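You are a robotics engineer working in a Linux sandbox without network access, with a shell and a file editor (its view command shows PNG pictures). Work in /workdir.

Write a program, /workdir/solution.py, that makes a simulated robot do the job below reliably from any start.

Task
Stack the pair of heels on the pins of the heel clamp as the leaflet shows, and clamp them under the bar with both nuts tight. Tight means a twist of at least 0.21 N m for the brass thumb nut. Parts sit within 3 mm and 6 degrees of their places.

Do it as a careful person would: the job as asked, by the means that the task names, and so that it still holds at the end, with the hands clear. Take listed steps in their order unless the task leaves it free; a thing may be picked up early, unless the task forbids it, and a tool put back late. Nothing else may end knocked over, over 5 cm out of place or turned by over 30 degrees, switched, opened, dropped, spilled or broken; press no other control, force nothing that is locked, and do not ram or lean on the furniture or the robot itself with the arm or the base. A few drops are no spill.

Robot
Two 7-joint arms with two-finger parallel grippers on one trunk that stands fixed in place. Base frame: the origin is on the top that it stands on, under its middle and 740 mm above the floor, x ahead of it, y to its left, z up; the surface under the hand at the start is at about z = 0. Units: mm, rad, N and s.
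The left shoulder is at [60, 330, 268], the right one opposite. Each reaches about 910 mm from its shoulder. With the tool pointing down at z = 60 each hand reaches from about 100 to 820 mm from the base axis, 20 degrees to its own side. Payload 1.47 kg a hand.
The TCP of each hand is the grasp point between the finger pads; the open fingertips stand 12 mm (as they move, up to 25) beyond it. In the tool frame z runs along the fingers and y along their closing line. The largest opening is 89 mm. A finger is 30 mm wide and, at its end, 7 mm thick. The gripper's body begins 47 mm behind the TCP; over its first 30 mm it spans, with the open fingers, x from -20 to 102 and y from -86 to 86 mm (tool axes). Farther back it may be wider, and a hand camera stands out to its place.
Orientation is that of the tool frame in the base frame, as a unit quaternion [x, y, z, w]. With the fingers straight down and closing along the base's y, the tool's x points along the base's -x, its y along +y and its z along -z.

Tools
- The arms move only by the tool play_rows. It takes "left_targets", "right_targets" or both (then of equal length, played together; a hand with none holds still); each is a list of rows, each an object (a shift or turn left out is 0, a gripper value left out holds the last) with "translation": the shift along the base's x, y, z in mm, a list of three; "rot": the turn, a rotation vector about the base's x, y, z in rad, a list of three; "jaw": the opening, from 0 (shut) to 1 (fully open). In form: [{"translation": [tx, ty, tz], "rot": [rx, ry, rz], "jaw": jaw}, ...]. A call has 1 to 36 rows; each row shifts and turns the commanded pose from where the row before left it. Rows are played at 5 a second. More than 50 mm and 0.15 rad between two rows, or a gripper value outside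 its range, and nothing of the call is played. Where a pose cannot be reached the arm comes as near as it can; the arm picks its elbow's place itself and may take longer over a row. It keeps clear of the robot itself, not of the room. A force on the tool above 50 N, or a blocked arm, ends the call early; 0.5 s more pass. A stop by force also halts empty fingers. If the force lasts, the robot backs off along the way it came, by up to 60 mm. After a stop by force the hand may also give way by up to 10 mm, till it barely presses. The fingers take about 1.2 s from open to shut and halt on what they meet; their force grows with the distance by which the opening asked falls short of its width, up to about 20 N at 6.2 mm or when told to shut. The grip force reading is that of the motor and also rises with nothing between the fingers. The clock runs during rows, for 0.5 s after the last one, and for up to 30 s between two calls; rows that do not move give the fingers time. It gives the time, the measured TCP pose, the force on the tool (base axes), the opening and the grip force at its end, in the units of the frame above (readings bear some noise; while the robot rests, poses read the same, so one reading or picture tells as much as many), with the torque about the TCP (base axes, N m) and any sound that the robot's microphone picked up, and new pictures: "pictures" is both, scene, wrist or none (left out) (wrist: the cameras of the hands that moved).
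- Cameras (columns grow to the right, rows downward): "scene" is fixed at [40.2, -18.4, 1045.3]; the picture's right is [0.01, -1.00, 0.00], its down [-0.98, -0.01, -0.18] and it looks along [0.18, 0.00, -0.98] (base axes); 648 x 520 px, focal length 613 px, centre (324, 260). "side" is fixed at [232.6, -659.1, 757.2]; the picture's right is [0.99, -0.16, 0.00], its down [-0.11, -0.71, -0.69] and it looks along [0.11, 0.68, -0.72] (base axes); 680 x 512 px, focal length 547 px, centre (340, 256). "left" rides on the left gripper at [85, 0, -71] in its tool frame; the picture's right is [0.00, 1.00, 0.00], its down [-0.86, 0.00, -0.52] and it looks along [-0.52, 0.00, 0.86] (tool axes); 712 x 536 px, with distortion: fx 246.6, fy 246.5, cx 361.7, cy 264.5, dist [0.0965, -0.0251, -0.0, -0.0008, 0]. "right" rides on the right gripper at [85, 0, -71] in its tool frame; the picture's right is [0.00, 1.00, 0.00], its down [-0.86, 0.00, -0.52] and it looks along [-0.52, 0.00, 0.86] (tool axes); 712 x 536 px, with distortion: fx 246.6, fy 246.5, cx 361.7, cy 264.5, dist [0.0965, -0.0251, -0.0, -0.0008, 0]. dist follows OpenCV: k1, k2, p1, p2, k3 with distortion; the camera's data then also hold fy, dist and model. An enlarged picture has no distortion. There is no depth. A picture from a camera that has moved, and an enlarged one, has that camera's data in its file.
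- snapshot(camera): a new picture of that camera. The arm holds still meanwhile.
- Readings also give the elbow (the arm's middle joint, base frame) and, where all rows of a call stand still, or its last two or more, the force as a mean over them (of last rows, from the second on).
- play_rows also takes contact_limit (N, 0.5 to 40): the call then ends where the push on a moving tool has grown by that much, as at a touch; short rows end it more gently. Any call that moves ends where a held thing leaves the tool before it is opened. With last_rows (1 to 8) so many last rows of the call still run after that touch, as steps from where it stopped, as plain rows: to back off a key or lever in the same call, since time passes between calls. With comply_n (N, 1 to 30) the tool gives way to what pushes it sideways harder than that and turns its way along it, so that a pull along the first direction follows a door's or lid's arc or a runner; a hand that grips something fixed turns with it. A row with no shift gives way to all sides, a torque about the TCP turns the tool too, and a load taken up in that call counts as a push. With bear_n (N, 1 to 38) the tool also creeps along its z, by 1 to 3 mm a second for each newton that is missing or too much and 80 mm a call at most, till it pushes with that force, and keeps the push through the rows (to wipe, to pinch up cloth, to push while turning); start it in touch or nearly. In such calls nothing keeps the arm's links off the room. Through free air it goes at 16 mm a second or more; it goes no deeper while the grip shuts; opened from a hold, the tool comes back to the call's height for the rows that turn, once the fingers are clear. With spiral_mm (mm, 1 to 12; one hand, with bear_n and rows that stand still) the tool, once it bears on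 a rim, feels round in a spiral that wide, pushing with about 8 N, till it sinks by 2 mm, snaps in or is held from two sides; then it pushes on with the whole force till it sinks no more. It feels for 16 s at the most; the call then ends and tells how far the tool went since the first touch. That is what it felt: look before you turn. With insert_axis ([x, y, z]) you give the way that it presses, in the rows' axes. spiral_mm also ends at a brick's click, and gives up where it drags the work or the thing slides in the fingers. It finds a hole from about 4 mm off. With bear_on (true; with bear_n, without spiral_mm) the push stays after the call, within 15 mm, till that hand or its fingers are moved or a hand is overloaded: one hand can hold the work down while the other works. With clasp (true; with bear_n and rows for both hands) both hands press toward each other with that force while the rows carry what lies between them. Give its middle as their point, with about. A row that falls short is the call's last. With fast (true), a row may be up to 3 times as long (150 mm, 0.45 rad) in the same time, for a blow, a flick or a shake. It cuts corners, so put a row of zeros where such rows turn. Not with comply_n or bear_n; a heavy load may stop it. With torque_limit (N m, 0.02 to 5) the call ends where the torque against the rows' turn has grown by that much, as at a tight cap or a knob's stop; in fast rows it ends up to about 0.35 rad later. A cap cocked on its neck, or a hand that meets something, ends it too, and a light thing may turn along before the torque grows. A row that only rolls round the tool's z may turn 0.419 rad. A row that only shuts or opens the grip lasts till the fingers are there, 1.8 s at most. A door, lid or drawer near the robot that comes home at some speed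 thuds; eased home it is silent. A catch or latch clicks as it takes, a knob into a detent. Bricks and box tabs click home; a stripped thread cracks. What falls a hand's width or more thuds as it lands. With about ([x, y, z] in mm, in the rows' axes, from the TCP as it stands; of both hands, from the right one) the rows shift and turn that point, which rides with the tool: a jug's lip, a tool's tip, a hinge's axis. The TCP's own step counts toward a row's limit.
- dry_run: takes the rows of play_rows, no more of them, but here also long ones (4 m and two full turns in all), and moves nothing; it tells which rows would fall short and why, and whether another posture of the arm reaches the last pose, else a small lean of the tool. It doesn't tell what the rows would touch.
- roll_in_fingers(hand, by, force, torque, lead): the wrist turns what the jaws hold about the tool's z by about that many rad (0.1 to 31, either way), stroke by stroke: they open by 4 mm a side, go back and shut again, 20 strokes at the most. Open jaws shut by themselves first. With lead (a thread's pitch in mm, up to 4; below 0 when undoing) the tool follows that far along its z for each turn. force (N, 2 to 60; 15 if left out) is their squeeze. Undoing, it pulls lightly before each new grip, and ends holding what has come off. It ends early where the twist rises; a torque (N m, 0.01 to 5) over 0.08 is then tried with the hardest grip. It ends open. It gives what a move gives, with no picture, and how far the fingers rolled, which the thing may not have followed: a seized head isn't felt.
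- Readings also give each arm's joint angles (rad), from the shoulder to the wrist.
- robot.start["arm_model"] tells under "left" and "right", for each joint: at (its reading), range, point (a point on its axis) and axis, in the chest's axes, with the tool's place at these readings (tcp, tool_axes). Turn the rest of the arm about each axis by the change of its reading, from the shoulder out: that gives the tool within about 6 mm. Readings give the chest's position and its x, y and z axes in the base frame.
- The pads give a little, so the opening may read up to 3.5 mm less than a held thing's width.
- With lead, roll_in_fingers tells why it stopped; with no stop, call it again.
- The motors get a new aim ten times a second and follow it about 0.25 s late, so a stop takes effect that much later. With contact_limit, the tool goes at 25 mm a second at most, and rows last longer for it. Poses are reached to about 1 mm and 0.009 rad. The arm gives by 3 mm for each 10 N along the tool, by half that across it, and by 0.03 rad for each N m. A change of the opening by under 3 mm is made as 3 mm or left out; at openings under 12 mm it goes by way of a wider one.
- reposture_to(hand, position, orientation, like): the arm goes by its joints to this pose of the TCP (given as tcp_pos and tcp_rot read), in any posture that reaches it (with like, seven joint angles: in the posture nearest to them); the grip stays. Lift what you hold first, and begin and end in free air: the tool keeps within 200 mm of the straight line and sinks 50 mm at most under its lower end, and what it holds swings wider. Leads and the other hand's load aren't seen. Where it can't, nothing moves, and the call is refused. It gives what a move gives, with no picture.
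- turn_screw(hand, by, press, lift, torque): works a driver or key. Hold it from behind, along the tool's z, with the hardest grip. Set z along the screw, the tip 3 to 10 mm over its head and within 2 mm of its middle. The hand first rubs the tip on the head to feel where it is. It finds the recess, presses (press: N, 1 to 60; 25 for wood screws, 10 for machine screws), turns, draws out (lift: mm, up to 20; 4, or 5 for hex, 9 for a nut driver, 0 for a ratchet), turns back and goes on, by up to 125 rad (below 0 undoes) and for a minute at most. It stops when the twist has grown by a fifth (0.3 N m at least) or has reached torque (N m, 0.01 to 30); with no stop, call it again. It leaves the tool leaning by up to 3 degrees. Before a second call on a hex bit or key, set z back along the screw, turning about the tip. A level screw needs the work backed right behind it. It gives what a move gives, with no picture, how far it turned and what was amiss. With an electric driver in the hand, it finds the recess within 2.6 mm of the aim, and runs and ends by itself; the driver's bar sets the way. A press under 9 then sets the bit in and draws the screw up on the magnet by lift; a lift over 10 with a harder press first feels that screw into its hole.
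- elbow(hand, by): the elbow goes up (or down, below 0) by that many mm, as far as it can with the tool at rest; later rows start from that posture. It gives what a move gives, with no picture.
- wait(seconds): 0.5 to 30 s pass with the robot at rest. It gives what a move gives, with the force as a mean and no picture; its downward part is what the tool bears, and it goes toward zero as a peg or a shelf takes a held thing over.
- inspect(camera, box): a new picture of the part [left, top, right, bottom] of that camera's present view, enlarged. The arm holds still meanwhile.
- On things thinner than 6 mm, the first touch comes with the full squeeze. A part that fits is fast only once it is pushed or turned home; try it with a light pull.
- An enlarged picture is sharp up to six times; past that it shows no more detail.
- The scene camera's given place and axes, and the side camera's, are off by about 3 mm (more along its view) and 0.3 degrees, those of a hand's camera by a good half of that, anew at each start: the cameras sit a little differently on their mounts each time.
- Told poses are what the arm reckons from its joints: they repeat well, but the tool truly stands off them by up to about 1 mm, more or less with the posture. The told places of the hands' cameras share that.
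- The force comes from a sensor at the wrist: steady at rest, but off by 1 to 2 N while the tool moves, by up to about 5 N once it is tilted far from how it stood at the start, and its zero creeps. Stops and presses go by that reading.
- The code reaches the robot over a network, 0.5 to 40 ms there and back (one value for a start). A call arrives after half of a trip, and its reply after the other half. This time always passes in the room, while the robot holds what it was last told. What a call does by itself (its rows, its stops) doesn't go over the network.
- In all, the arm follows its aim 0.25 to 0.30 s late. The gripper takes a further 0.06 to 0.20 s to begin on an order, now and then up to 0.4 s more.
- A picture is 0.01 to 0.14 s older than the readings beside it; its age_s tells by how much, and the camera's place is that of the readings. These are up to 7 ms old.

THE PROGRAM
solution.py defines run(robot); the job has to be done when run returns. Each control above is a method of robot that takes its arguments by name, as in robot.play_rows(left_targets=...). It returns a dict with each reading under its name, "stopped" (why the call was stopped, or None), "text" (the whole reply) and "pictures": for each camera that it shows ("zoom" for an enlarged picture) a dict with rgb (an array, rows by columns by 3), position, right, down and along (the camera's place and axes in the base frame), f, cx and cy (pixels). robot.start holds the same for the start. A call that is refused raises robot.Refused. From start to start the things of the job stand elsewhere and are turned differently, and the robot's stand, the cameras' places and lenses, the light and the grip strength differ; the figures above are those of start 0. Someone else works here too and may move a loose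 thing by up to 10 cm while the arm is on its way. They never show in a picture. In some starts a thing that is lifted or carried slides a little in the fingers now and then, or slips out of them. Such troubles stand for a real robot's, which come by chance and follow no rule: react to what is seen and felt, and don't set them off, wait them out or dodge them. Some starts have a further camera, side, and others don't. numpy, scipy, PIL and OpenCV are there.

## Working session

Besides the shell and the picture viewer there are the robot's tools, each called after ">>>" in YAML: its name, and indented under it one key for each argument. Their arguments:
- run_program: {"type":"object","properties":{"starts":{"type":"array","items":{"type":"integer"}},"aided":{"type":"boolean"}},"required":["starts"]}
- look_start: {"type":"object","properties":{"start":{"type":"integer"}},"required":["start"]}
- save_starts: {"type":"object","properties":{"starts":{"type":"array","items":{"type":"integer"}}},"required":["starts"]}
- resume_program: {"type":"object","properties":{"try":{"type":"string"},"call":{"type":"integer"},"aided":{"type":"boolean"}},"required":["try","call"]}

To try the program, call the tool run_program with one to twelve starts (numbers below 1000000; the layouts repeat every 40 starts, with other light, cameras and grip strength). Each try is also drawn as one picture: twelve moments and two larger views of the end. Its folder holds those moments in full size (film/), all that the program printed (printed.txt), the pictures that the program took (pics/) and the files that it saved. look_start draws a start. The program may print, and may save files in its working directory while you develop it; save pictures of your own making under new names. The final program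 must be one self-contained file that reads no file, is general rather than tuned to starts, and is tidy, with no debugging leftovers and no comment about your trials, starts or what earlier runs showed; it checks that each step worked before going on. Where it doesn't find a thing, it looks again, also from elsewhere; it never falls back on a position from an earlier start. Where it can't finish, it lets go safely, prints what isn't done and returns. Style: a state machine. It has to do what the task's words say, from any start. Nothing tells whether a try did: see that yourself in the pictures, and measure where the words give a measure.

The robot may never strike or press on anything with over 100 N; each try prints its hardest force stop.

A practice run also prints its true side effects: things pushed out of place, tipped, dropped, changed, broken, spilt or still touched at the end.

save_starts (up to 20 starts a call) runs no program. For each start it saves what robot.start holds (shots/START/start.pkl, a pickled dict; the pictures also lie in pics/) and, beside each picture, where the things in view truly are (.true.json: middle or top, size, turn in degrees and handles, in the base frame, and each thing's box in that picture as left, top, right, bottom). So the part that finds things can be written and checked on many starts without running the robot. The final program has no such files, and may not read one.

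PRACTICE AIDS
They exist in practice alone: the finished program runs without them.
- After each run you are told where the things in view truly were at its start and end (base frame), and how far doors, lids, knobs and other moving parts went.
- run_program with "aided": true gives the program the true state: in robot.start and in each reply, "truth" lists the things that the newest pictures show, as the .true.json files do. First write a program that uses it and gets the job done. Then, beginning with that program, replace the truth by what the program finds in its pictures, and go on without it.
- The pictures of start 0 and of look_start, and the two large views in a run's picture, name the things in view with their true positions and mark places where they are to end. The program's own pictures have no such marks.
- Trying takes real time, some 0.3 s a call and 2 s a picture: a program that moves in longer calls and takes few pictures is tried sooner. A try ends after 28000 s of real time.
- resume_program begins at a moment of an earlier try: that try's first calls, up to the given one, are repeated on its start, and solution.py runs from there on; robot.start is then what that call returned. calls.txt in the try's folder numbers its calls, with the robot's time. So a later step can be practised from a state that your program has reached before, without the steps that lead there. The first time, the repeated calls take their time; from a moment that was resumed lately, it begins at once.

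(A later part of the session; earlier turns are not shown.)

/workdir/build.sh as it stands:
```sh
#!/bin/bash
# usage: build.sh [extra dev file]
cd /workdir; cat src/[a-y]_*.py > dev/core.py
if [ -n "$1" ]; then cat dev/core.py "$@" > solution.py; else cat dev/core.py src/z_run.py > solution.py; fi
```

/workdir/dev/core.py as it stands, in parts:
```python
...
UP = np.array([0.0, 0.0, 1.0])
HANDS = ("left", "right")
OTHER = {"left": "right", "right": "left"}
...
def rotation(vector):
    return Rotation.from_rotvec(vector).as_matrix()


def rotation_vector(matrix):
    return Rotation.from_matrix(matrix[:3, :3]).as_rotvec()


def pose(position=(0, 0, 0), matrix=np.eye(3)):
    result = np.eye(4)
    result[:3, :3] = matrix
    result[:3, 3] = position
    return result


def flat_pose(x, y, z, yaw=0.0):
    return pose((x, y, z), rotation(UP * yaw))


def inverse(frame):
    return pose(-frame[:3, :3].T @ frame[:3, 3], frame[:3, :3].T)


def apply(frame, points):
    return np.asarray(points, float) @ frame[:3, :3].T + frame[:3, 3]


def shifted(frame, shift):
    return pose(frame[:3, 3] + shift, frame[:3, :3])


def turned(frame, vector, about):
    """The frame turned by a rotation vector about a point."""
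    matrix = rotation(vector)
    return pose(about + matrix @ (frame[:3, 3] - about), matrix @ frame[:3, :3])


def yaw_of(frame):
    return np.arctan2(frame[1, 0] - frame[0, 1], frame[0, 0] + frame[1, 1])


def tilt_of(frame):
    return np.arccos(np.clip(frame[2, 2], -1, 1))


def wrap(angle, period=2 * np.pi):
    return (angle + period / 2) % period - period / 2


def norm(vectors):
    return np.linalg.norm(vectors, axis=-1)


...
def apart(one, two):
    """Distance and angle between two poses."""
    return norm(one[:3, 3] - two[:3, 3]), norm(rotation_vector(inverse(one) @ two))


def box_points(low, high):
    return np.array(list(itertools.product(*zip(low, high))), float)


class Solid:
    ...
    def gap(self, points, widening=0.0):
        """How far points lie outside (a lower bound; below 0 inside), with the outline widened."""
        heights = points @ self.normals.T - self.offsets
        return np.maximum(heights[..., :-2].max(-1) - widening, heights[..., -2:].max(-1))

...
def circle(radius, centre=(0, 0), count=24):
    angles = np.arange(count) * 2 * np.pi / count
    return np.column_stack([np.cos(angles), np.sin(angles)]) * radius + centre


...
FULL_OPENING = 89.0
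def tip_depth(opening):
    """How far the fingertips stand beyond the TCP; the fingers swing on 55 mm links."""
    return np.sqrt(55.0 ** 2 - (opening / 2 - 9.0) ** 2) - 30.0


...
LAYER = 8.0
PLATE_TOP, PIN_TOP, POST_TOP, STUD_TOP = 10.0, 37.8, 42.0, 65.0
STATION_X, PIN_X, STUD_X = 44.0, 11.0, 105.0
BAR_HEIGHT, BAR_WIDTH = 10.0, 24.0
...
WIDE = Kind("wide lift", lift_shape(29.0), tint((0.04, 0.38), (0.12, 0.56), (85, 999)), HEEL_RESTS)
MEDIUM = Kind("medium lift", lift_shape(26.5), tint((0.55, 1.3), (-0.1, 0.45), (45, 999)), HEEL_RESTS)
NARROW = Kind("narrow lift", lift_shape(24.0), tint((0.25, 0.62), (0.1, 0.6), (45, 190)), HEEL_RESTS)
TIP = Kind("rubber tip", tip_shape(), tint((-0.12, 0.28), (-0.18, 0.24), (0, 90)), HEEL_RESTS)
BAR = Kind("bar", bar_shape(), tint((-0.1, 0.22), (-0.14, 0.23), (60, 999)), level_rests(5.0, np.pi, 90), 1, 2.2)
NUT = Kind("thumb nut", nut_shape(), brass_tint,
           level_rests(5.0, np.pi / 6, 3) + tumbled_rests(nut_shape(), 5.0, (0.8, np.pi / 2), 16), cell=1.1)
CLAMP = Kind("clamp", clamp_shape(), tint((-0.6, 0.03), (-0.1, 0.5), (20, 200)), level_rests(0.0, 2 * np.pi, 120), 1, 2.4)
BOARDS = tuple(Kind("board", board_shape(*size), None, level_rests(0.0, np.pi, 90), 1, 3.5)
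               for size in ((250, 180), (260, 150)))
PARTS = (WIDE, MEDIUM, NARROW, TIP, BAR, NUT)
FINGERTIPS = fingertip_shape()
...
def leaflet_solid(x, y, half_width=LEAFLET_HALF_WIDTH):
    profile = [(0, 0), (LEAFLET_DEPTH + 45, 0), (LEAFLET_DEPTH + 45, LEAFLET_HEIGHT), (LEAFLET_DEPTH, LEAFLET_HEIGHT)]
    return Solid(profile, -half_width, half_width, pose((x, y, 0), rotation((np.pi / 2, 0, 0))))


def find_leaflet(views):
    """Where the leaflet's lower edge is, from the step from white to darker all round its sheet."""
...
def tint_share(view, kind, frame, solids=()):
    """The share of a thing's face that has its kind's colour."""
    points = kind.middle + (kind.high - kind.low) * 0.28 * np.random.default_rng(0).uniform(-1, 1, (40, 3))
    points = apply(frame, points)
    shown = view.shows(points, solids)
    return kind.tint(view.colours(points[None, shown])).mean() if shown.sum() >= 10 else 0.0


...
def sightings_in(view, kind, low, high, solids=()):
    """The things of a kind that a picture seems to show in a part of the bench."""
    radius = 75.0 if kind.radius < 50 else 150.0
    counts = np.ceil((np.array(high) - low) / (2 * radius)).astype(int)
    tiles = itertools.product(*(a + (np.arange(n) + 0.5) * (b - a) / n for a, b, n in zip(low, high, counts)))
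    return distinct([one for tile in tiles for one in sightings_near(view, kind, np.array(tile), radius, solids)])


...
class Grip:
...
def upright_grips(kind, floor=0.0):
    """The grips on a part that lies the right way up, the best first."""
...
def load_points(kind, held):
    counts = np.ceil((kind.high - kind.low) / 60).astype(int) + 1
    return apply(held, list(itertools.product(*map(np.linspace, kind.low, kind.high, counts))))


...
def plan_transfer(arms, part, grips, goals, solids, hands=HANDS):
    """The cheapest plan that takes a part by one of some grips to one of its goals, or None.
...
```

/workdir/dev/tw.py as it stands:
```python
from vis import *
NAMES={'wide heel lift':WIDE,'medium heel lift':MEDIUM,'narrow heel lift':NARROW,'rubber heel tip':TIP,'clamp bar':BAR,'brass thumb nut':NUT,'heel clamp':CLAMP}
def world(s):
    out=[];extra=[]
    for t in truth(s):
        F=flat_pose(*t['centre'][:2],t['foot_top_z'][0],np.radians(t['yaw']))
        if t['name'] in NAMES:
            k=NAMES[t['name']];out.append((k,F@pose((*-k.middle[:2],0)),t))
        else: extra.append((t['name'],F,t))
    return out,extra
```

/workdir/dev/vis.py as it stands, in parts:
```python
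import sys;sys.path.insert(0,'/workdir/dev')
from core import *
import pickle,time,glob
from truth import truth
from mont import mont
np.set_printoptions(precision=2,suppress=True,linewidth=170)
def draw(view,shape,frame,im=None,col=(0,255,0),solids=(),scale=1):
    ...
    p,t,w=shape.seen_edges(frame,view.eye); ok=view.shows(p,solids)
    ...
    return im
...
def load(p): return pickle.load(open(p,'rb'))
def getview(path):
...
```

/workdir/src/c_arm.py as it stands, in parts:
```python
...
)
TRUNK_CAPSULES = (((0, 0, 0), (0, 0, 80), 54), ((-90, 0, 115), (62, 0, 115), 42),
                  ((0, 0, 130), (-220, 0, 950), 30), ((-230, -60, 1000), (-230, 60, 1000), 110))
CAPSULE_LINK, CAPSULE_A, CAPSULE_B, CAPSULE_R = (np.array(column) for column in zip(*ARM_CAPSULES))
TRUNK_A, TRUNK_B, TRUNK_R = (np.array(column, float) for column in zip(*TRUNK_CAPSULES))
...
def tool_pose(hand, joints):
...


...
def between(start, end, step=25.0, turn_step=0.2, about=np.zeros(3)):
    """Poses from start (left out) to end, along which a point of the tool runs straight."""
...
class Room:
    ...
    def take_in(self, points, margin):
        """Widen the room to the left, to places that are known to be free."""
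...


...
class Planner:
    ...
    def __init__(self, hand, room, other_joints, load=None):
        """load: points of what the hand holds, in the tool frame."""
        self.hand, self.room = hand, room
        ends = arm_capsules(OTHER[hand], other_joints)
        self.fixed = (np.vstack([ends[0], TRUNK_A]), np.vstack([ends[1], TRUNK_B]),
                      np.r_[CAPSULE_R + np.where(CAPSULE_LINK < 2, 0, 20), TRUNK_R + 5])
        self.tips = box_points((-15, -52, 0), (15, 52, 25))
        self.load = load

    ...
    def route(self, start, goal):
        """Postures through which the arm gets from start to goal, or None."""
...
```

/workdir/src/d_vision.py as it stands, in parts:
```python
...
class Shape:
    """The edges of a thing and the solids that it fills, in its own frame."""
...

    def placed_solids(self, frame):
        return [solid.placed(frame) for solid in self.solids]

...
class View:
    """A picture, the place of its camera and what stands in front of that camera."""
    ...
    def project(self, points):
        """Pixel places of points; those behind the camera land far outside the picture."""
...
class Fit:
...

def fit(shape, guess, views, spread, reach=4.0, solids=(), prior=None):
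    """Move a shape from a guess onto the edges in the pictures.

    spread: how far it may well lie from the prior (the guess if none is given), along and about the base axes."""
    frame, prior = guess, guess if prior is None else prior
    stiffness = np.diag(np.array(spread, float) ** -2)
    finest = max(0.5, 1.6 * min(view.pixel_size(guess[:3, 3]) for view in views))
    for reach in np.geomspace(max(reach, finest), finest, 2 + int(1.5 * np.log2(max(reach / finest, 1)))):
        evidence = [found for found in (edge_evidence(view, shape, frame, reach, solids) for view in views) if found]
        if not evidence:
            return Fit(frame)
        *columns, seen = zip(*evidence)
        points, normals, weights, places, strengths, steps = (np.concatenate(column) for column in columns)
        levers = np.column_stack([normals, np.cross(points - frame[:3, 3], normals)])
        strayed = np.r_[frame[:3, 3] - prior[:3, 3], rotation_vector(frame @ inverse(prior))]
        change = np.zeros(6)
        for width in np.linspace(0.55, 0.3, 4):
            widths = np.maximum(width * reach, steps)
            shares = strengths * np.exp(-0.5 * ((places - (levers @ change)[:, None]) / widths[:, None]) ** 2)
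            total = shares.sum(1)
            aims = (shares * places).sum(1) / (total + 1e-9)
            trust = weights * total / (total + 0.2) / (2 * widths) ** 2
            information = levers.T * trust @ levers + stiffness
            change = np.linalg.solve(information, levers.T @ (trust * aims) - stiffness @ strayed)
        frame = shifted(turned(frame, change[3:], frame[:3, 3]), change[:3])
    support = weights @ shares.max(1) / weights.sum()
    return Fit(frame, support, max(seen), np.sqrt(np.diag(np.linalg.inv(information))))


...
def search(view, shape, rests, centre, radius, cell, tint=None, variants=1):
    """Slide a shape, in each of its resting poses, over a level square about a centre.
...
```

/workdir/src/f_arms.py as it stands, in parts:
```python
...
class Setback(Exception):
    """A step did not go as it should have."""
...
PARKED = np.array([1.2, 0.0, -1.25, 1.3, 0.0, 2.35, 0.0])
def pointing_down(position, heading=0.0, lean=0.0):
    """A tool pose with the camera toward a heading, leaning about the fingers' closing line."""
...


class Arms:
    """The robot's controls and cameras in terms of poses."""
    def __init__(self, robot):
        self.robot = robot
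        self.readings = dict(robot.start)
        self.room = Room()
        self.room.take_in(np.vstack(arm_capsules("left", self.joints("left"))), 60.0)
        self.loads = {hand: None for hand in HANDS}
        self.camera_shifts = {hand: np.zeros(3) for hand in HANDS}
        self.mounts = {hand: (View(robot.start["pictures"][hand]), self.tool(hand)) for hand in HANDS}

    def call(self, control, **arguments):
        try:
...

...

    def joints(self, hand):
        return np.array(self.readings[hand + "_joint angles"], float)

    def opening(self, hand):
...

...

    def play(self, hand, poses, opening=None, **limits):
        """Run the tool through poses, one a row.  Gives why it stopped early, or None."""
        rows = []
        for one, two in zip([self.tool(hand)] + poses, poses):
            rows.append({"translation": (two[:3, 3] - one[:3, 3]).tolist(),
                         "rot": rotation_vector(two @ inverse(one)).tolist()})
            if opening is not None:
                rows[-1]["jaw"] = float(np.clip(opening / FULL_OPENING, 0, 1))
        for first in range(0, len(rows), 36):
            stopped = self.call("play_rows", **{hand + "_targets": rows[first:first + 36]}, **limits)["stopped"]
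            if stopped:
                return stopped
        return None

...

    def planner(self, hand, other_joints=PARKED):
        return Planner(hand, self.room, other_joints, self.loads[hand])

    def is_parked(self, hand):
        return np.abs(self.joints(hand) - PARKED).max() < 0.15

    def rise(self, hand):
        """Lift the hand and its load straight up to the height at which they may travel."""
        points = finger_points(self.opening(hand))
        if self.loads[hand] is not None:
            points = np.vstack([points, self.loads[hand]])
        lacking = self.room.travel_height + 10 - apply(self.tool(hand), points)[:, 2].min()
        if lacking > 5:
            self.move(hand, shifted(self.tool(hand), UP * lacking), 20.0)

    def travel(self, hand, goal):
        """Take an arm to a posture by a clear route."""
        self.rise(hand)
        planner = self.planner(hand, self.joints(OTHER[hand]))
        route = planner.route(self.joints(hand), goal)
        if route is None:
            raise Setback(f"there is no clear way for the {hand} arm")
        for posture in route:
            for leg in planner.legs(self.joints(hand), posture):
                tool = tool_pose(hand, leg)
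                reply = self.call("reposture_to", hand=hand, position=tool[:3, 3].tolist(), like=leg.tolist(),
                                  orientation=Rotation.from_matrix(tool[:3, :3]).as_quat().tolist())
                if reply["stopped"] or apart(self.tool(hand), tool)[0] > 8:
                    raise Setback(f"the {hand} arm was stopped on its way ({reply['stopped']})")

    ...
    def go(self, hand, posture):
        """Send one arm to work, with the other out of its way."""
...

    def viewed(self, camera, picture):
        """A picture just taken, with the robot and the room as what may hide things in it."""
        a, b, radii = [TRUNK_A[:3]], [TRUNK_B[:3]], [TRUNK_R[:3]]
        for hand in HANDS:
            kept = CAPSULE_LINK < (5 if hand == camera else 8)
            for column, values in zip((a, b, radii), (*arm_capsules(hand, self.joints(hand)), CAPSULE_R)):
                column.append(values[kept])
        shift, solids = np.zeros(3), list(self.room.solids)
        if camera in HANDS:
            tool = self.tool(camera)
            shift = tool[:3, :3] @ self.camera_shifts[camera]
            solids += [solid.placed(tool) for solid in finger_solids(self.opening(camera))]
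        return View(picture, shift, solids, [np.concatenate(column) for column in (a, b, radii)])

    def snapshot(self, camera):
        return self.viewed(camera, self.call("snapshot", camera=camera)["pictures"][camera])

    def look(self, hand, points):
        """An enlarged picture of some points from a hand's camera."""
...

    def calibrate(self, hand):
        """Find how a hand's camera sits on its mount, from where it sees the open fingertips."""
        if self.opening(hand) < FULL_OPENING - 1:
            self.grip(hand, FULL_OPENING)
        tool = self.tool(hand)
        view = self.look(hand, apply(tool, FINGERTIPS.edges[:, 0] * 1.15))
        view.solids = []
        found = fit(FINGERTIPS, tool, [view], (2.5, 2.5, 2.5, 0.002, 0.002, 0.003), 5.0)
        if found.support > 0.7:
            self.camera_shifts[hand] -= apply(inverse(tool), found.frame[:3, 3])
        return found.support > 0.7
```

```bash
cd /workdir && python3 - <<'EOF'
import re
def sub(path, old, new):
    s=open(path).read(); assert s.count(old)==1,(path,old,s.count(old)); open(path,'w').write(s.replace(old,new))
sub('src/c_arm.py','''TRUNK_CAPSULES = (((0, 0, 0), (0, 0, 80), 54), ((-90, 0, 115), (62, 0, 115), 42),
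                  ((0, 0, 130), (-220, 0, 950), 30), ((-230, -60, 1000), (-230, 60, 1000), 110))''',
'''TRUNK_CAPSULES = (((0, 0, 0), (0, 0, 42), 52), ((-120, 13, 97), (64, 13, 97), 17), ((-120, -13, 97), (64, -13, 97), 17),
                  ((0, 0, 105), (-220, 0, 950), 27), ((-230, -60, 1000), (-230, 60, 1000), 110))''')
sub('src/c_arm.py','TRUNK_R + 5]','TRUNK_R + 3]')
sub('src/d_vision.py','''def fit(shape, guess, views, spread, reach=4.0, solids=(), prior=None):
    """Move a shape from a guess onto the edges in the pictures.

    spread: how far it may well lie from the prior (the guess if none is given), along and about the base axes."""
    frame, prior = guess, guess if prior is None else prior
    stiffness = np.diag(np.array(spread, float) ** -2)
''','''def fit(shape, guess, views, spread, reach=4.0, solids=(), axes=np.eye(3)):
    """Move a shape from a guess onto the edges in the pictures.

    spread: how far it may well lie from the guess, along and about some axes."""
    frame, freedoms = guess, np.kron(np.eye(2), axes)
    stiffness = freedoms / np.array(spread, float) ** 2 @ freedoms.T
''')
sub('src/d_vision.py','''np.r_[frame[:3, 3] - prior[:3, 3], rotation_vector(frame @ inverse(prior))]''','''np.r_[frame[:3, 3] - guess[:3, 3], rotation_vector(frame @ inverse(guess))]''')
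sub('src/d_vision.py','''    def placed_solids(self, frame):''','''    def add(self, shape, frame, weight):
        """Take in another shape."""
        edges = shape.edges @ frame[:3, :3].T
        edges[:, 0] += frame[:3, 3]
        self.edges = np.concatenate([self.edges, edges])
        self.weights = np.concatenate([self.weights, shape.weights * weight])
        self.solids += shape.placed_solids(frame)
        return self

    def placed_solids(self, frame):''')
s=open('src/f_arms.py').read()
s=s.replace('''        self.mounts = {hand: (View(robot.start["pictures"][hand]), self.tool(hand)) for hand in HANDS}
''','''        self.aims = {hand: self.tool(hand) for hand in HANDS}
        self.lenses = {camera: (View(picture), self.mount(camera)) for camera, picture in robot.start["pictures"].items()}
''')
s=s.replace('''    def joints(self, hand):''','''    def mount(self, camera):
        return self.tool(camera) if camera in HANDS else np.eye(4)

    def joints(self, hand):''')
a=s.index('    def play(self');b=s.index('    def planner(self')
s=s[:a]+'''    def rows(self, hand, poses, opening=None):
        rows = [{"translation": (two[:3, 3] - one[:3, 3]).tolist(), "rot": rotation_vector(two @ inverse(one)).tolist()}
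                for one, two in zip([self.aims[hand]] + poses, poses)]
        return rows if opening is None else [dict(row, jaw=float(np.clip(opening / FULL_OPENING, 0, 1))) for row in rows]

    def reaches(self, hand, poses):
        """Whether the robot itself finds that it can run straight through poses."""
        return "short" not in self.call("dry_run", **{hand + "_targets": self.rows(hand, poses)})["text"]

    def play(self, hand, poses, opening=None, **limits):
        """Run the tool through poses, one a row.  Gives why it stopped early, or None."""
        for first in range(0, len(poses), 36):
            batch = poses[first:first + 36]
            stopped = self.call("play_rows", **{hand + "_targets": self.rows(hand, batch, opening)}, **limits)["stopped"]
            strayed = apart(self.tool(hand), batch[-1])[0] > 5
            self.aims[hand] = self.tool(hand) if stopped or strayed else batch[-1]
            if stopped or strayed:
                return stopped or "out of reach"
        return None

    def move(self, hand, target, step=25.0, opening=None):
        """Go straight through free air."""
        stopped = self.play(hand, between(self.aims[hand], target, step, 0.12), opening)
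        if stopped:
            raise Setback(f"the {hand} hand did not get where it should ({stopped})")

    def feel(self, hand, target, limit=5.0, step=2.5):
        """Go straight and slowly till a touch.  Gives how far from the target the hand has ended."""
        self.play(hand, between(self.aims[hand], target, step, 0.03), contact_limit=limit)
        return apart(self.tool(hand), target)[0]

    def grip(self, hand, opening):
        self.play(hand, [self.aims[hand]], opening)

'''+s[b:]
s=s.replace('max() < 0.15','max() < 0.3')
s=s.replace('''self.move(hand, shifted(self.tool(hand), UP * lacking), 20.0)''','''self.move(hand, shifted(self.aims[hand], UP * lacking), 12.0)''')
s=s.replace('''                if reply["stopped"] or apart''','''                self.aims[hand] = self.tool(hand)
                if reply["stopped"] or apart''')
s=s.replace('[TRUNK_A[:3]], [TRUNK_B[:3]], [TRUNK_R[:3]]','[TRUNK_A[:-1]], [TRUNK_B[:-1]], [TRUNK_R[:-1]]')
a=s.index('    def snapshot(self');b=s.index('    def calibrate(self')
s=s[:a]+'''    def look(self, camera, points):
        """An enlarged picture of some points."""
        lens, mount = self.lenses[camera]
        places = np.clip(lens.project(apply(mount @ inverse(self.mount(camera)), points)), 0, lens.size)
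        low, high = places.min(0), places.max(0)
        size = lens.size * np.clip(((high - low + 10) / lens.size).max(), 1 / 6, 1)
        corner = np.clip((low + high - size) / 2, 0, lens.size - size)
        box = [int(value) for value in (*corner, *(corner + size))]
        return self.viewed(camera, self.call("inspect", camera=camera, box=box)["pictures"]["zoom"])

'''+s[b:]
open('src/f_arms.py','w').write(s)
EOF
cat > src/i_bench.py <<'EOF'


# --------------------------------------------------------------------------- the bench

LEAST_SUPPORT = 0.62
STATIONS = tuple(flat_pose(side * STATION_X, 0, PLATE_TOP) for side in (1, -1))

# The leaflet's steps in their order: what goes on, and its seats in the clamp's frame.
STEPS = (*((kind, [shifted(station, UP * LAYER * layer) for station in STATIONS])
           for layer, kind in enumerate((WIDE, MEDIUM, NARROW, TIP))),
         (BAR, [flat_pose(0, 0, POST_TOP)]),
         (NUT, [flat_pose(side * STUD_X, 0, POST_TOP + BAR_HEIGHT) for side in (1, -1)]))


def surroundings(kind, frame, margin):
    return apply(frame, box_points(kind.low - margin * np.array([1, 1, 0.3]), kind.high + margin * np.array([1, 1, 0.3])))


def best_fit(kind, guesses, views, spread, solids, axes=np.eye(3), enough=0.9):
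    """The best of the fits from some guesses; a fit that is borne out well enough ends the search."""
    best = Fit(guesses[0])
    for guess in guesses:
        found = fit(kind.shape, guess, views, spread, 5.0, solids, axes)
        found = fit(kind.shape, found.frame, views, spread, 2.0, solids, axes)
        best = max(best, found, key=lambda one: one.support)
        if best.support > enough:
            break
    return best


def measured(thing, views, solids):
    """A fit of a thing that lies about where it was sighted, level or propped up on something."""
    kind, frame, middle = thing.kind, thing.frame, thing.middle
    if kind not in PARTS:
        return best_fit(kind, [frame], views, (8, 8, 1.5, 0.004, 0.004, 0.05), solids)
    guesses = [frame]
    if kind is NUT:
        rests = [shifted(rest, UP * (middle[2] - 15)) for rest in kind.rests]
        guesses += [guess for _, guess in search(views[-1], kind.shape, rests, middle, 14, 0.8, None, 8)[:8]]
    else:
        level = turned(frame, -np.cross(UP, frame[:3, 2]), middle)
        tilts = [side * 0.1 * frame[:3, 1] for side in (1, -1)] if kind is BAR else np.c_[circle(0.22, count=6), np.zeros(6)]
        guesses += [turned(level, tilt, middle) for tilt in (np.zeros(3), *tilts)]
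    return best_fit(kind, guesses, views, (6, 6, 6, 0.15, 0.15, 0.15), solids)


class Bench:
    """What is known to lie on the bench and to sit on the clamp."""

    def __init__(self, arms):
        self.arms = arms
        self.things = []
        self.mounted = []       # (kind, seat) of each part on the clamp
        self.middle = -130.0    # the y of the work place, in front of the leaflet

    def sighted(self, *kinds):
        return [thing for thing in self.things if thing.kind in kinds]

    @property
    def clamp(self):
        return self.sighted(CLAMP)[0]

    def missing(self, kind):
        return kind.count - len(self.sighted(kind)) - sum(mounted is kind for mounted, _ in self.mounted)

    def next_step(self):
        """The first kind of part that still has open seats, and those seats."""
        for kind, seats in STEPS:
            seats = [seat for seat in seats if not any(seat is taken for _, taken in self.mounted)]
            if seats:
                return kind, seats
        return None, []

    def assembly(self):
        """The clamp's shape with what is mounted on it."""
        shape = Shape().add(CLAMP.shape, np.eye(4), 1.0)
        for kind, seat in self.mounted:
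            shape.add(kind.shape, seat, 0.0 if kind is NUT else 0.4)
        return shape

    def solids(self, *left_out):
        solids = []
        for thing in self.things:
            if thing not in left_out:
                solids += self.assembly().placed_solids(thing.frame) if thing.kind is CLAMP else thing.solids()
        return solids

    def screens(self, *left_out):
        """The solids that may hide something."""
        return self.solids(*left_out, *self.sighted(*BOARDS))

    def is_new(self, one):
        """Whether a sighting is not just a known thing, or a mark on the clamp, seen as something else."""
        if one.kind not in PARTS:
            return all(norm(one.middle - two.middle) > 100 for two in self.sighted(CLAMP, *BOARDS))
        solids = [solid for part in self.sighted(*PARTS) for solid in part.solids()]
        for clamp in self.sighted(CLAMP):
            solids += [solid for kind, seat in self.mounted for solid in kind.shape.placed_solids(clamp.frame @ seat)]
            if one.kind is WIDE and any(apart(one.frame, clamp.frame @ station)[0] < 15 for station in STATIONS):
                return False
        return all(solid.gap(one.middle) > 0 for solid in solids)

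    def measure(self, thing, views):
        """Bring a thing's pose up to date from close pictures.  Gives whether they bear it out."""
        screens = self.screens(thing)
        found = measured(thing, views, screens)
        if found.support < LEAST_SUPPORT or found.seen < 0.4:
            return False
        if thing.kind in PARTS and tint_share(views[-1], thing.kind, found.frame, screens) < 0.4:
            return False
        thing.frame, thing.score = found.frame, found.support
        return True

    def scan(self, camera, low, high, kinds=(CLAMP, *BOARDS, *PARTS)):
        """Look over a part of the bench for missing things, and then closely at each that seems to be there."""
        view = self.arms.look(camera, box_points((*low, 0), (*high, 0)))
        for kind in filter(self.missing, kinds):
            for one in sightings_in(view, kind, low, high, self.screens())[:kind.count + 2]:
                if self.missing(kind) and one.score > 0.45 and self.is_new(one):
                    close = self.arms.look(camera, surroundings(kind, one.frame, 15))
                    if self.measure(one, [close]) and self.is_new(one):
                        self.things.append(one)
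        self.arms.room.take_in(np.array([thing.middle for thing in self.things] + [np.zeros(3)]), 200.0)

    def overlook(self, place, height, headings):
        """Bring a hand's camera over a place, from the first heading that allows it.  Gives that hand, or None."""
        for back, heading in itertools.product((0, 70, 140), headings):
            tool = pointing_down((*place + back * np.array([np.cos(heading), np.sin(heading)]), height), heading)
            runs = {hand: self.arms.planner(hand).run([tool], self.arms.joints(hand)) for hand in HANDS}
            costs = {hand: run.cost + 0.5 * self.arms.is_parked(hand) for hand, run in runs.items() if run}
            if costs:
                hand = min(costs, key=costs.get)
                self.arms.go(hand, runs[hand].first)
                return hand
        return None

    def locate_clamp(self, view, screens=()):
        """Bring the clamp's pose up to date from a picture.  Gives whether the picture bears it out."""
        found = fit(self.assembly(), self.clamp.frame, [view], (3, 3, 1.5, 0.003, 0.003, 0.02), 3.0, screens)
        if found.support > LEAST_SUPPORT:
            self.clamp.frame = found.frame
        return found.support > LEAST_SUPPORT

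    def free_spots(self, part, reach):
        """Places, on the bench or a board, with room about them for a thing that reaches so far; the handiest first."""
        spots = np.array(list(itertools.product(np.arange(180, 400, 20.0), self.middle + np.arange(-340, 341, 20.0), [4.0])))
        room = np.min([solid.gap(spots + UP * height) for solid in self.screens(part) + self.arms.room.solids
                       for height in (0, 8)] or [[999]], 0)
        heights = np.zeros(len(spots))
        for board in self.sighted(*BOARDS):
            gaps = (np.abs(apply(inverse(board.frame), spots)) - board.kind.high)[:, :2].max(1)
            room = np.minimum(room, np.where(gaps < 0, 22 - gaps, gaps))
            heights[gaps < 0] = LAYER
        from_robot = np.min([norm(spots[:, :2] - (60, y)) for y in (-330, 0, 330)], 0)
        costs = norm(spots - part.middle) / 400 + np.maximum(240 - from_robot, 0) / 30 + np.maximum(reach + 45 - room, 0) / 20
        spots[:, 2] = heights
        return [(costs[k], spots[k]) for k in np.argsort(costs) if room[k] > reach + 22]
EOF
cat > src/j_job.py <<'EOF'


# --------------------------------------------------------------------------- the job

READY = 38.0            # from this far off a part is seen a last time before it is gripped
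NEAR = 5.0              # from this far over the pins or studs a held part is lined up


class Impasse(Exception):
    """The job cannot be finished."""


def entry_height(kind):
    """The height over the clamp's foot at which a part meets the pins or studs."""
    return STUD_TOP if kind in (BAR, NUT) else PIN_TOP


class Job:
    """The state machine.  Each state is a method that gives the next state, or raises a Setback."""

    def __init__(self, robot):
        self.arms = Arms(robot)
        self.bench = Bench(self.arms)
        self.part = None        # the sighting of the part in work
        self.plan = None
        self.seat = None        # where on the clamp it is bound for; None while it is only moved aside
        self.sought = None
        self.setbacks = 0

    def run(self):
        state = self.prepare
        while state is not None:
            try:
                state = state()
            except Setback as setback:
                print("Setback:", setback)
                return

    # ----- finding things

    def prepare(self):
        arms = self.arms
        leaflet = find_leaflet([arms.viewed(*shot) for shot in arms.robot.start["pictures"].items()])
        if leaflet is None:
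            arms.room.solids = [leaflet_solid(390.0, 0.0, 900.0)]
        else:
            arms.room.solids = [leaflet_solid(*leaflet[0])]
            self.bench.middle = leaflet[0][1]
        for hand in HANDS:
            arms.calibrate(hand)
        return self.survey

    def survey(self):
        for y in self.bench.middle + np.array([-290.0, 0.0, 290.0]):
            hand = self.bench.overlook(np.array([320.0, y]), 300.0, (0.0, 0.6, -0.6))
            if hand is not None:
                self.bench.scan(hand, (50, y - 200), (500, y + 200))
        return self.choose

    # ----- taking a part

    def seat_goals(self, seats):
        clamp = self.bench.clamp.frame
        turns = {BAR: np.pi * np.arange(2), NUT: np.pi / 6 * np.arange(12)}.get(self.part.kind, [0.0])
        goals = [(0.0, clamp @ seat @ flat_pose(0, 0, 0, yaw)) for seat in seats for yaw in turns]
        return lambda hand, grip: goals

    def choose(self):
        bench = self.bench
        kind, seats = bench.next_step()
        if kind is None or kind is NUT:
            return None
        for self.part in bench.sighted(kind):
            self.plan = plan_transfer(self.arms, self.part, upright_grips(kind), self.seat_goals(seats), bench.solids(self.part))
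            if self.plan is not None:
                self.seat = min(seats, key=lambda seat: apart(bench.clamp.frame @ seat, self.plan.goal)[0])
                return self.examine
        raise Setback("no plan")

    def examine(self):
        arms, part, plan = self.arms, self.part, self.plan
        arms.go(plan.hand, plan.pick.first)
        arms.grip(plan.hand, plan.opening)
        views = []
        for distance in (READY, None):
            views.append(arms.look(plan.hand, surroundings(part.kind, part.frame, 15)))
            if not self.bench.measure(part, views):
                raise Setback("not found")
            if distance:
                arms.move(plan.hand, plan.grip.tool(part.frame) @ pose(-distance * UP))
        return self.grasp

    def grasp(self):
        arms, part, hand, grip = self.arms, self.part, self.plan.hand, self.plan.grip
        tool = grip.tool(part.frame)
        arms.move(hand, tool @ pose(-22 * UP))
        if arms.feel(hand, tool) > 2.0:
            raise Setback("blocked")
        arms.grip(hand, 0.0)
        if not -6 < arms.opening(hand) - grip.width < 3:
            raise Setback("missed")
        self.bench.things.remove(part)
        arms.loads[hand] = load_points(part.kind, grip.held)
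        arms.rise(hand)
        return self.carry

    def carry(self):
        self.arms.go(self.plan.hand, self.plan.place.first)
        return self.align

    # ----- mounting it

    def see_load(self):
        """Find how the part sits in the fingers."""
        arms, kind, hand, grip = self.arms, self.part.kind, self.plan.hand, self.plan.grip
        tool = arms.tool(hand)
        view = arms.look(hand, surroundings(kind, tool @ grip.held, 10))
        pivot = pose(UP * (tip_depth(grip.width) - 3))
        guesses = [tool @ pivot @ pose((x, 0, 0), rotation((0, turn, 0))) @ inverse(pivot) @ grip.held
                   for turn in (0, 0.25, -0.25) for x in (0, 7, -7)]
        found = best_fit(kind, guesses, [view], (5, 0.7, 4, 0.05, 0.15, 0.05), (), tool[:3, :3], 0.8)
        if found.support < LEAST_SUPPORT:
            raise Setback("load not seen")
        self.plan.grip = Grip(inverse(tool) @ found.frame, grip.width, grip.cost)
        return found.frame

    def seated_tool(self, height=0.0):
        """The tool's pose with the part over its seat."""
        seat = self.bench.clamp.frame @ self.seat
        period = {BAR: np.pi, NUT: 1e-9}.get(self.part.kind, 2 * np.pi)
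        turn = yaw_of(inverse(seat) @ self.plan.goal)
        return self.plan.grip.tool(seat @ flat_pose(0, 0, height, turn - wrap(turn, period)))

    def align(self):
        arms, bench, kind, hand = self.arms, self.bench, self.part.kind, self.plan.hand
        height = entry_height(kind) - self.seat[2, 3] + NEAR
        for _ in range(4):
            frame = self.see_load()
            view = arms.look(hand, surroundings(CLAMP, bench.clamp.frame, 5))
            if not bench.locate_clamp(view, kind.shape.placed_solids(frame)):
                raise Setback("clamp not seen")
            target = self.seated_tool(height)
            if apart(arms.tool(hand), target)[0] < 1.5:
                return self.insert
            arms.move(hand, target, 15.0)
        raise Setback("no alignment")

    def insert(self):
        arms, kind, hand = self.arms, self.part.kind, self.plan.hand
        arms.move(hand, self.seated_tool(entry_height(kind) - self.seat[2, 3] + 2))
        if arms.feel(hand, self.seated_tool(-1.0), 6.0, 2.0) > 2.5:
            raise Setback("stuck")
        arms.grip(hand, self.plan.grip.width + 8)
        arms.loads[hand] = None
        arms.rise(hand)
        return self.check

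    def check(self):
        bench, kind = self.bench, self.part.kind
        seat = bench.clamp.frame @ self.seat
        view = self.arms.look(self.plan.hand, surroundings(kind, seat, 12))
        found = best_fit(kind, [seat], [view], (3, 3, 3, 0.1, 0.1, 0.1), ())
        distance, angle = apart(found.frame, seat)
        if found.support < LEAST_SUPPORT or distance > 2.5 or angle > 0.08:
            raise Setback("not seated")
        bench.mounted.append((kind, self.seat))
        return self.choose
EOF
cat > src/z_run.py <<'EOF'


def run(robot):
    Job(robot).run()
EOF
cat > dev/rec.py <<'EOF'


import pickle as _pk, time as _tm, traceback as _tb
np.set_printoptions(precision=2,suppress=True,linewidth=170)
_LOG=open('log.txt','w')
def P(*a): print(*a,file=_LOG,flush=True)
def show(f): return np.r_[f[:3,3],np.degrees(yaw_of(f)),np.degrees(tilt_of(f))]
_N=[0];_C=[0]
_viewed=Arms.viewed
def _rec(self,camera,picture):
    v=_viewed(self,camera,picture);_N[0]+=1;v.n=_N[0]
    pic=dict(picture);pic['rgb']=cv2.imencode('.png',pic['rgb'])[1]
    _pk.dump(dict(camera=camera,pic=pic,shift=v.eye-picture['position'],solids=[(s.outline,s.bottom,s.top,s.frame) for s in v.solids],capsules=v.capsules,tool=self.tool(camera) if camera in HANDS else None,opening=self.opening(camera) if camera in HANDS else None),open(f'v{v.n:03d}.pkl','wb'))
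    return v
Arms.viewed=_rec
_call=Arms.call
def _lcall(self,control,**a):
    try: r=_call(self,control,**a)
    except Setback as e:
        P('   refused',e);raise
    if control!='dry_run':_C[0]+=1
    if control=='inspect':return r
    h=a.get('hand') or ('left' if 'left_targets' in a else 'right')
    if control=='dry_run':
        if 'short' in r['text']:P('   dry',r['text'][:200])
        return r
    rows=a.get(h+'_targets');R=self.readings
    extra={k:(round(v,3) if isinstance(v,float) else v) for k,v in a.items() if k not in('left_targets','right_targets','hand','position','like','orientation')}
    d=''
    if rows: d=f"n{len(rows)} d{np.sum([x['translation'] for x in rows],0)} r{np.degrees(np.sum([x['rot'] for x in rows],0)).round(1)}"+(f" jaw{rows[-1]['jaw']*89:.0f}" if 'jaw' in rows[-1] else '')
    snd=[l for l in r['text'].split('\n') if not l.startswith(('left_','right_','chest','time_s','truth'))]
    P(f"   c{_C[0]} t{R['time_s']} {control[:4]} {h[0]} {d} {extra or ''} -> {R[h+'_tcp_pos']} F{R[h+'_wrist_force']} T{R[h+'_torque']} o{R[h+'_opening']} g{R[h+'_finger_force']}",' | '.join(snd)[:330])
    return r
Arms.call=_lcall
_FITS=[]
def _wrapfit(name):
    f=globals()[name]
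    def g(kind,guesses,views,*a,**k):
        r=f(kind,guesses,views,*a,**k);P(f'   fit {kind.name} v{[v.n for v in views]} {show(r.frame)} sup{r.support:.2f} seen{r.seen:.2f} moved{r.frame[:3,3]-guesses[0][:3,3]} {np.degrees(apart(r.frame,guesses[0])[1]):.1f}')
        _FITS.append((kind.name,[v.n for v in views],guesses[0],r.frame,r.support));_pk.dump(_FITS,open('fits.pkl','wb'))
        return r
    globals()[name]=g
_wrapfit('best_fit')
_fit=fit
def fit(shape,guess,views,*a,**k):
    r=_fit(shape,guess,views,*a,**k)
    if not any(shape is K.shape for K in (CLAMP,*BOARDS,*PARTS)):
        P(f'   fit {"fingers" if shape is FINGERTIPS else "assembly"} v{[v.n for v in views]} {show(r.frame)} sup{r.support:.2f} seen{r.seen:.2f} moved{r.frame[:3,3]-guess[:3,3]} {np.degrees(apart(r.frame,guess)[1]):.2f}')
        _FITS.append(('fingers' if shape is FINGERTIPS else 'assembly',[v.n for v in views],guess,r.frame,r.support))
    return r
_NAMED={'kind:'+k.name+str(i):k for i,k in enumerate((CLAMP,*BOARDS,*PARTS))}
_NAMED.update({f'seat{i}{j}':s for i,(k,ss) in enumerate(STEPS) for j,s in enumerate(ss)})
_CLASSES={k:v for k,v in globals().items() if isinstance(v,type) and v.__module__==__name__}
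class _Pk(_pk.Pickler):
    def persistent_id(s,o):
        if o is s.robot:return 'robot'
        if isinstance(o,type):return 'class:'+o.__name__ if _CLASSES.get(o.__name__) is o else None
        return next((k for k,v in _NAMED.items() if v is o),None)
class _Un(_pk.Unpickler):
    def persistent_load(s,k): return s.robot if k=='robot' else _CLASSES[k[6:]] if k.startswith('class:') else _NAMED[k]
def _save(job,name):
    for v,_ in job.arms.lenses.values(): v.levels=None
    with open(f's{_C[0]:04d}_{name}.pkl','wb') as f:
        p=_Pk(f);p.robot=job.arms.robot;p.dump((job,_C[0]))
def restore(robot,data):
    import io,base64
    u=_Un(io.BytesIO(base64.b64decode(data)));u.robot=robot;job,_C[0]=u.load();return job
STATE_NAMES='prepare survey search choose examine grasp carry align insert check set_down engage run_down tighten inspect_work recover finish give_up'.split()
def _wrapstate(name):
    f=getattr(Job,name)
    def g(self,*a):
        t=_tm.process_time();p=self.part
        P(f"== {name} c{_C[0]} t{self.arms.readings['time_s']} cpu{t:.0f}",p and p.kind.name,(f'{self.plan.hand} grip{self.plan.grip.cost:.1f} cost{self.plan.cost:.1f} goal{show(self.plan.goal)}' if name=='examine' else ''))
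        try:_save(self,name)
        except Exception as e:P('save failed',e)
        try:return f(self,*a)
        except Setback as e:
            P('!! Setback',e);raise
    g.__name__=name;setattr(Job,name,g)
for _n in STATE_NAMES:
    if hasattr(Job,_n):_wrapstate(_n)
EOF
cat > dev/fake.py <<'EOF'
"""Offline smoke test: kinematic fake robot that only checks calls (no pictures)."""
EOF
./build.sh dev/rec.py src/z_run.py && python3 -c "
import os;os.chdir('/tmp');import sys;sys.path.insert(0,'/workdir');import solution" && cat > dev/t11.py <<'EOF'
from tw import *
# survey poses + routes offline for all layouts
class R:
    Refused=Exception
for s in range(0,40):
    r=R();r.start=load(f'shots/{s}/start.pkl');J=Job(r);A=J.arms
    t=[t for n,F,t in world(s)[1] if 'leaf' in n][0];A.room.solids=[leaflet_solid(t['centre'][0]-96.5,t['centre'][1])];J.bench.middle=t['centre'][1]
    L=[]
    def travel(h,g):
        pl=A.planner(h,A.joints(OTHER[h]));rt=pl.route(A.joints(h),g);T=tool_pose(h,g)
        L.append(f"{h[0]}{'P' if g is PARKED else T[:3,3].round()}:{None if rt is None else len(rt)}")
        A.readings[h+'_joint angles']=g
    A.travel=travel
    for y in J.bench.middle+np.array([-290,0,290.]): J.bench.overlook(np.array([320.,y]),300.,(0,.6,-.6))
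    print(s,int(J.bench.middle),A.room.high[1].round(),*L)
EOF
python3 dev/t11.py
```

```text
0 9 591.0 lP:1 r[ 320. -281.  300.]:1 r[320.   9. 300.]:1 rP:1 l[320. 299. 300.]:1
1 -197 540.0 lP:2 r[ 320. -487.  300.]:1 r[ 320. -197.  300.]:1 r[320.  93. 300.]:1
2 -292 540.0 lP:2 r[ 320. -582.  300.]:1 r[ 320. -292.  300.]:1 r[320.  -2. 300.]:1
3 -290 540.0 lP:1 r[ 320. -580.  300.]:1 r[ 320. -290.  300.]:1 r[320.   0. 300.]:1
4 -290 540.0 lP:2 r[ 320. -580.  300.]:1 r[ 320. -290.  300.]:1 r[320.   0. 300.]:1
5 -305 540.0 lP:1 r[ 320. -595.  300.]:1 r[ 320. -305.  300.]:1 r[320. -15. 300.]:1
6 104 624.0 rP:2 l[ 320. -186.  300.]:2 l[320. 104. 300.]:1 l[320. 394. 300.]:1
7 10 582.0 lP:1 r[ 320. -280.  300.]:1 r[320.  10. 300.]:1 rP:1 l[320. 300. 300.]:1
8 -255 540.0 lP:1 r[ 320. -545.  300.]:1 r[ 320. -255.  300.]:1 r[320.  35. 300.]:1
9 -297 540.0 lP:2 r[ 320. -587.  300.]:1 r[ 320. -297.  300.]:1 r[320.  -7. 300.]:1
10 -190 540.0 lP:2 r[ 320. -480.  300.]:1 r[ 320. -190.  300.]:1 r[320. 100. 300.]:1
11 -279 540.0 lP:2 r[ 320. -569.  300.]:1 r[ 320. -279.  300.]:1 r[320.  11. 300.]:1
12 -290 540.0 lP:2 r[ 320. -580.  300.]:1 r[ 320. -290.  300.]:1 r[320.   0. 300.]:1
13 -290 540.0 lP:1 r[ 320. -580.  300.]:1 r[ 320. -290.  300.]:1 r[320.   0. 300.]:1
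14 -191 540.0 lP:2 r[ 320. -481.  300.]:1 r[ 320. -191.  300.]:1 r[320.  99. 300.]:1
15 -190 540.0 lP:2 r[ 320. -480.  300.]:1 r[ 320. -190.  300.]:1 r[320. 100. 300.]:1
16 -248 540.0 lP:2 r[ 320. -538.  300.]:1 r[ 320. -248.  300.]:1 r[320.  42. 300.]:1
17 2 600.0 lP:1 r[ 320. -288.  300.]:1 r[320.   2. 300.]:1 rP:1 l[320. 292. 300.]:1
18 43 616.0 lP:1 r[ 320. -247.  300.]:1 r[320.  43. 300.]:1 rP:1 l[320. 333. 300.]:1
19 -240 540.0 lP:2 r[ 320. -530.  300.]:1 r[ 320. -240.  300.]:1 r[320.  50. 300.]:1
20 110 638.0 rP:2 l[ 320. -180.  300.]:3 l[320. 110. 300.]:1 l[320. 400. 300.]:1
21 10 540.0 lP:1 r[ 320. -280.  300.]:1 r[320.  10. 300.]:1 rP:1 l[320. 300. 300.]:1
22 24 619.0 lP:1 r[ 320. -266.  300.]:1 r[320.  24. 300.]:1 rP:1 l[320. 314. 300.]:1
23 10 540.0 lP:2 r[ 320. -280.  300.]:1 r[320.  10. 300.]:1 rP:1 l[320. 300. 300.]:1
24 10 556.0 lP:1 r[ 320. -280.  300.]:1 r[320.  10. 300.]:1 rP:1 l[320. 300. 300.]:1
25 -190 540.0 lP:2 r[ 320. -480.  300.]:1 r[ 320. -190.  300.]:1 r[320. 100. 300.]:1
26 10 569.0 lP:1 r[ 320. -280.  300.]:1 r[320.  10. 300.]:1 rP:1 l[320. 300. 300.]:1
27 -290 540.0 lP:1 r[ 320. -580.  300.]:1 r[ 320. -290.  300.]:1 r[320.   0. 300.]:1
28 -189 540.0 lP:2 r[ 320. -479.  300.]:1 r[ 320. -189.  300.]:1 r[320. 101. 300.]:1
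29 -290 540.0 lP:1 r[ 320. -580.  300.]:1 r[ 320. -290.  300.]:1 r[320.   0. 300.]:1
30 10 629.0 lP:1 r[ 320. -280.  300.]:1 r[320.  10. 300.]:1 rP:1 l[320. 300. 300.]:1
31 -90 540.0 lP:2 r[ 320. -380.  300.]:1 r[320. -90. 300.]:1 r[320. 200. 300.]:1
32 -190 540.0 lP:2 r[ 320. -480.  300.]:1 r[ 320. -190.  300.]:1 r[320. 100. 300.]:1
33 -190 540.0 lP:2 r[ 320. -480.  300.]:1 r[ 320. -190.  300.]:1 r[320. 100. 300.]:1
34 -363 540.0 lP:2 r[ 320. -653.  300.]:1 r[ 320. -363.  300.]:1 r[320. -73. 300.]:1
35 -340 540.0 lP:2 r[ 320. -630.  300.]:1 r[ 320. -340.  300.]:1 r[320. -50. 300.]:1
36 -245 540.0 lP:2 r[ 320. -535.  300.]:1 r[ 320. -245.  300.]:1 r[320.  45. 300.]:1
37 10 567.0 lP:1 r[ 320. -280.  300.]:1 r[320.  10. 300.]:1 rP:1 l[320. 300. 300.]:1
38 -251 540.0 lP:2 r[ 320. -541.  300.]:1 r[ 320. -251.  300.]:1 r[320.  39. 300.]:1
39 -302 540.0 lP:2 r[ 320. -592.  300.]:1 r[ 320. -302.  300.]:1 r[320. -12. 300.]:1
```

>>> run_program:
  starts: [24,26]

```text
start 24: the program ran to its end; ended at 108 s after 74 calls; force stops 0; side effects: hl wide1 is still touched; picture: runs/010_start24/film.png
truly, at the start (base frame, mm): heel clamp middle [296.0, 58.0, 32.0], turned 173.0 degrees; wide heel lift middle [171.0, 188.0, 12.0], turned 35.0 degrees; wide heel lift middle [376.0, 328.0, 12.0], turned 52.0 degrees; medium heel lift middle [364.0, 220.0, 12.0], turned -92.0 degrees; medium heel lift middle [261.0, 295.0, 12.0], turned 97.0 degrees; narrow heel lift middle [292.0, 200.0, 12.0], turned -98.0 degrees; narrow heel lift middle [170.0, 303.0, 12.0], turned -9.0 degrees; rubber heel tip middle [147.0, -99.0, 4.0], turned -143.0 degrees; rubber heel tip middle [262.0, -207.0, 12.0], turned -162.0 degrees; clamp bar middle [382.0, -300.0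, 13.0], turned 15.0 degrees; brass thumb nut middle [188.0, -255.0, 17.0], turned -111.0 degrees; brass thumb nut middle [401.0, -191.0, 17.0], turned -90.0 degrees; heel leaflet middle [543.0, 10.0, 133.0], turned -90.0 degrees; clamp parts board middle [293.0, -228.0, 4.0], turned -90.0 degrees; lift board middle [274.0, 261.0, 4.0], turned -87.0 degrees
truly, at the end (base frame, mm): heel clamp middle [296.0, 58.0, 32.0], turned 173.0 degrees; wide heel lift middle [252.0, 60.0, 18.0], turned 173.0 degrees; wide heel lift middle [339.0, 50.0, 44.0], turned 173.0 degrees; medium heel lift middle [364.0, 220.0, 12.0], turned -92.0 degrees; medium heel lift middle [261.0, 295.0, 12.0], turned 97.0 degrees; narrow heel lift middle [292.0, 200.0, 12.0], turned -98.0 degrees; narrow heel lift middle [170.0, 303.0, 12.0], turned -9.0 degrees; rubber heel tip middle [147.0, -99.0, 4.0], turned -143.0 degrees; rubber heel tip middle [262.0, -207.0, 12.0], turned -162.0 degrees; clamp bar middle [382.0, -300.0, 13.0], turned 15.0 degrees; brass thumb nut middle [188.0, -255.0, 17.0], turned -111.0 degrees; brass thumb nut middle [401.0, -191.0, 17.0], turned -90.0 degrees; heel leaflet middle [543.0, 10.0, 133.0], turned -90.0 degrees; lift board middle [274.0, 261.0, 4.0], turned -87.0 degrees; clamp parts board middle [293.0, -228.0, 4.0], turned -90.0 degrees
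Setback: stuck

start 26: the program ran to its end; ended at 92 s after 55 calls; force stops 0; side effects: none; picture: runs/010_start26/film.png
truly, at the start (base frame, mm): heel clamp middle [246.0, 23.0, 32.0], turned 13.0 degrees; wide heel lift middle [190.0, 167.0, 12.0], turned 147.0 degrees; wide heel lift middle [391.0, 280.0, 12.0], turned -179.0 degrees; medium heel lift middle [372.0, 194.0, 12.0], turned -100.0 degrees; medium heel lift middle [292.0, 293.0, 12.0], turned -103.0 degrees; narrow heel lift middle [284.0, 215.0, 12.0], turned 139.0 degrees; narrow heel lift middle [179.0, 275.0, 12.0], turned -80.0 degrees; rubber heel tip middle [179.0, -117.0, 4.0], turned 83.0 degrees; rubber heel tip middle [261.0, -208.0, 12.0], turned 178.0 degrees; clamp bar middle [299.0, -296.0, 13.0], turned 5.0 degrees; brass thumb nut middle [340.0, -211.0, 17.0], turned -85.0 degrees; brass thumb nut middle [407.0, -178.0, 17.0], turned 92.0 degrees; heel leaflet middle [543.0, 10.0, 133.0], turned -90.0 degrees; lift board middle [288.0, 248.0, 4.0], turned -95.0 degrees; clamp parts board middle [295.0, -251.0, 4.0], turned -85.0 degrees
truly, at the end (base frame, mm): heel clamp middle [246.0, 23.0, 32.0], turned 13.0 degrees; wide heel lift middle [288.0, 37.0, 18.0], turned 13.0 degrees; wide heel lift middle [359.0, 294.0, 12.0], turned -176.0 degrees; medium heel lift middle [372.0, 194.0, 12.0], turned -100.0 degrees; medium heel lift middle [292.0, 293.0, 12.0], turned -103.0 degrees; narrow heel lift middle [284.0, 215.0, 12.0], turned 139.0 degrees; narrow heel lift middle [179.0, 275.0, 12.0], turned -80.0 degrees; rubber heel tip middle [179.0, -117.0, 4.0], turned 83.0 degrees; rubber heel tip middle [261.0, -208.0, 12.0], turned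 178.0 degrees; clamp bar middle [299.0, -296.0, 13.0], turned 5.0 degrees; brass thumb nut middle [340.0, -211.0, 17.0], turned -85.0 degrees; brass thumb nut middle [407.0, -178.0, 17.0], turned 92.0 degrees; lift board middle [288.0, 248.0, 4.0], turned -95.0 degrees; heel leaflet middle [543.0, 10.0, 133.0], turned -90.0 degrees
Setback: not found
```

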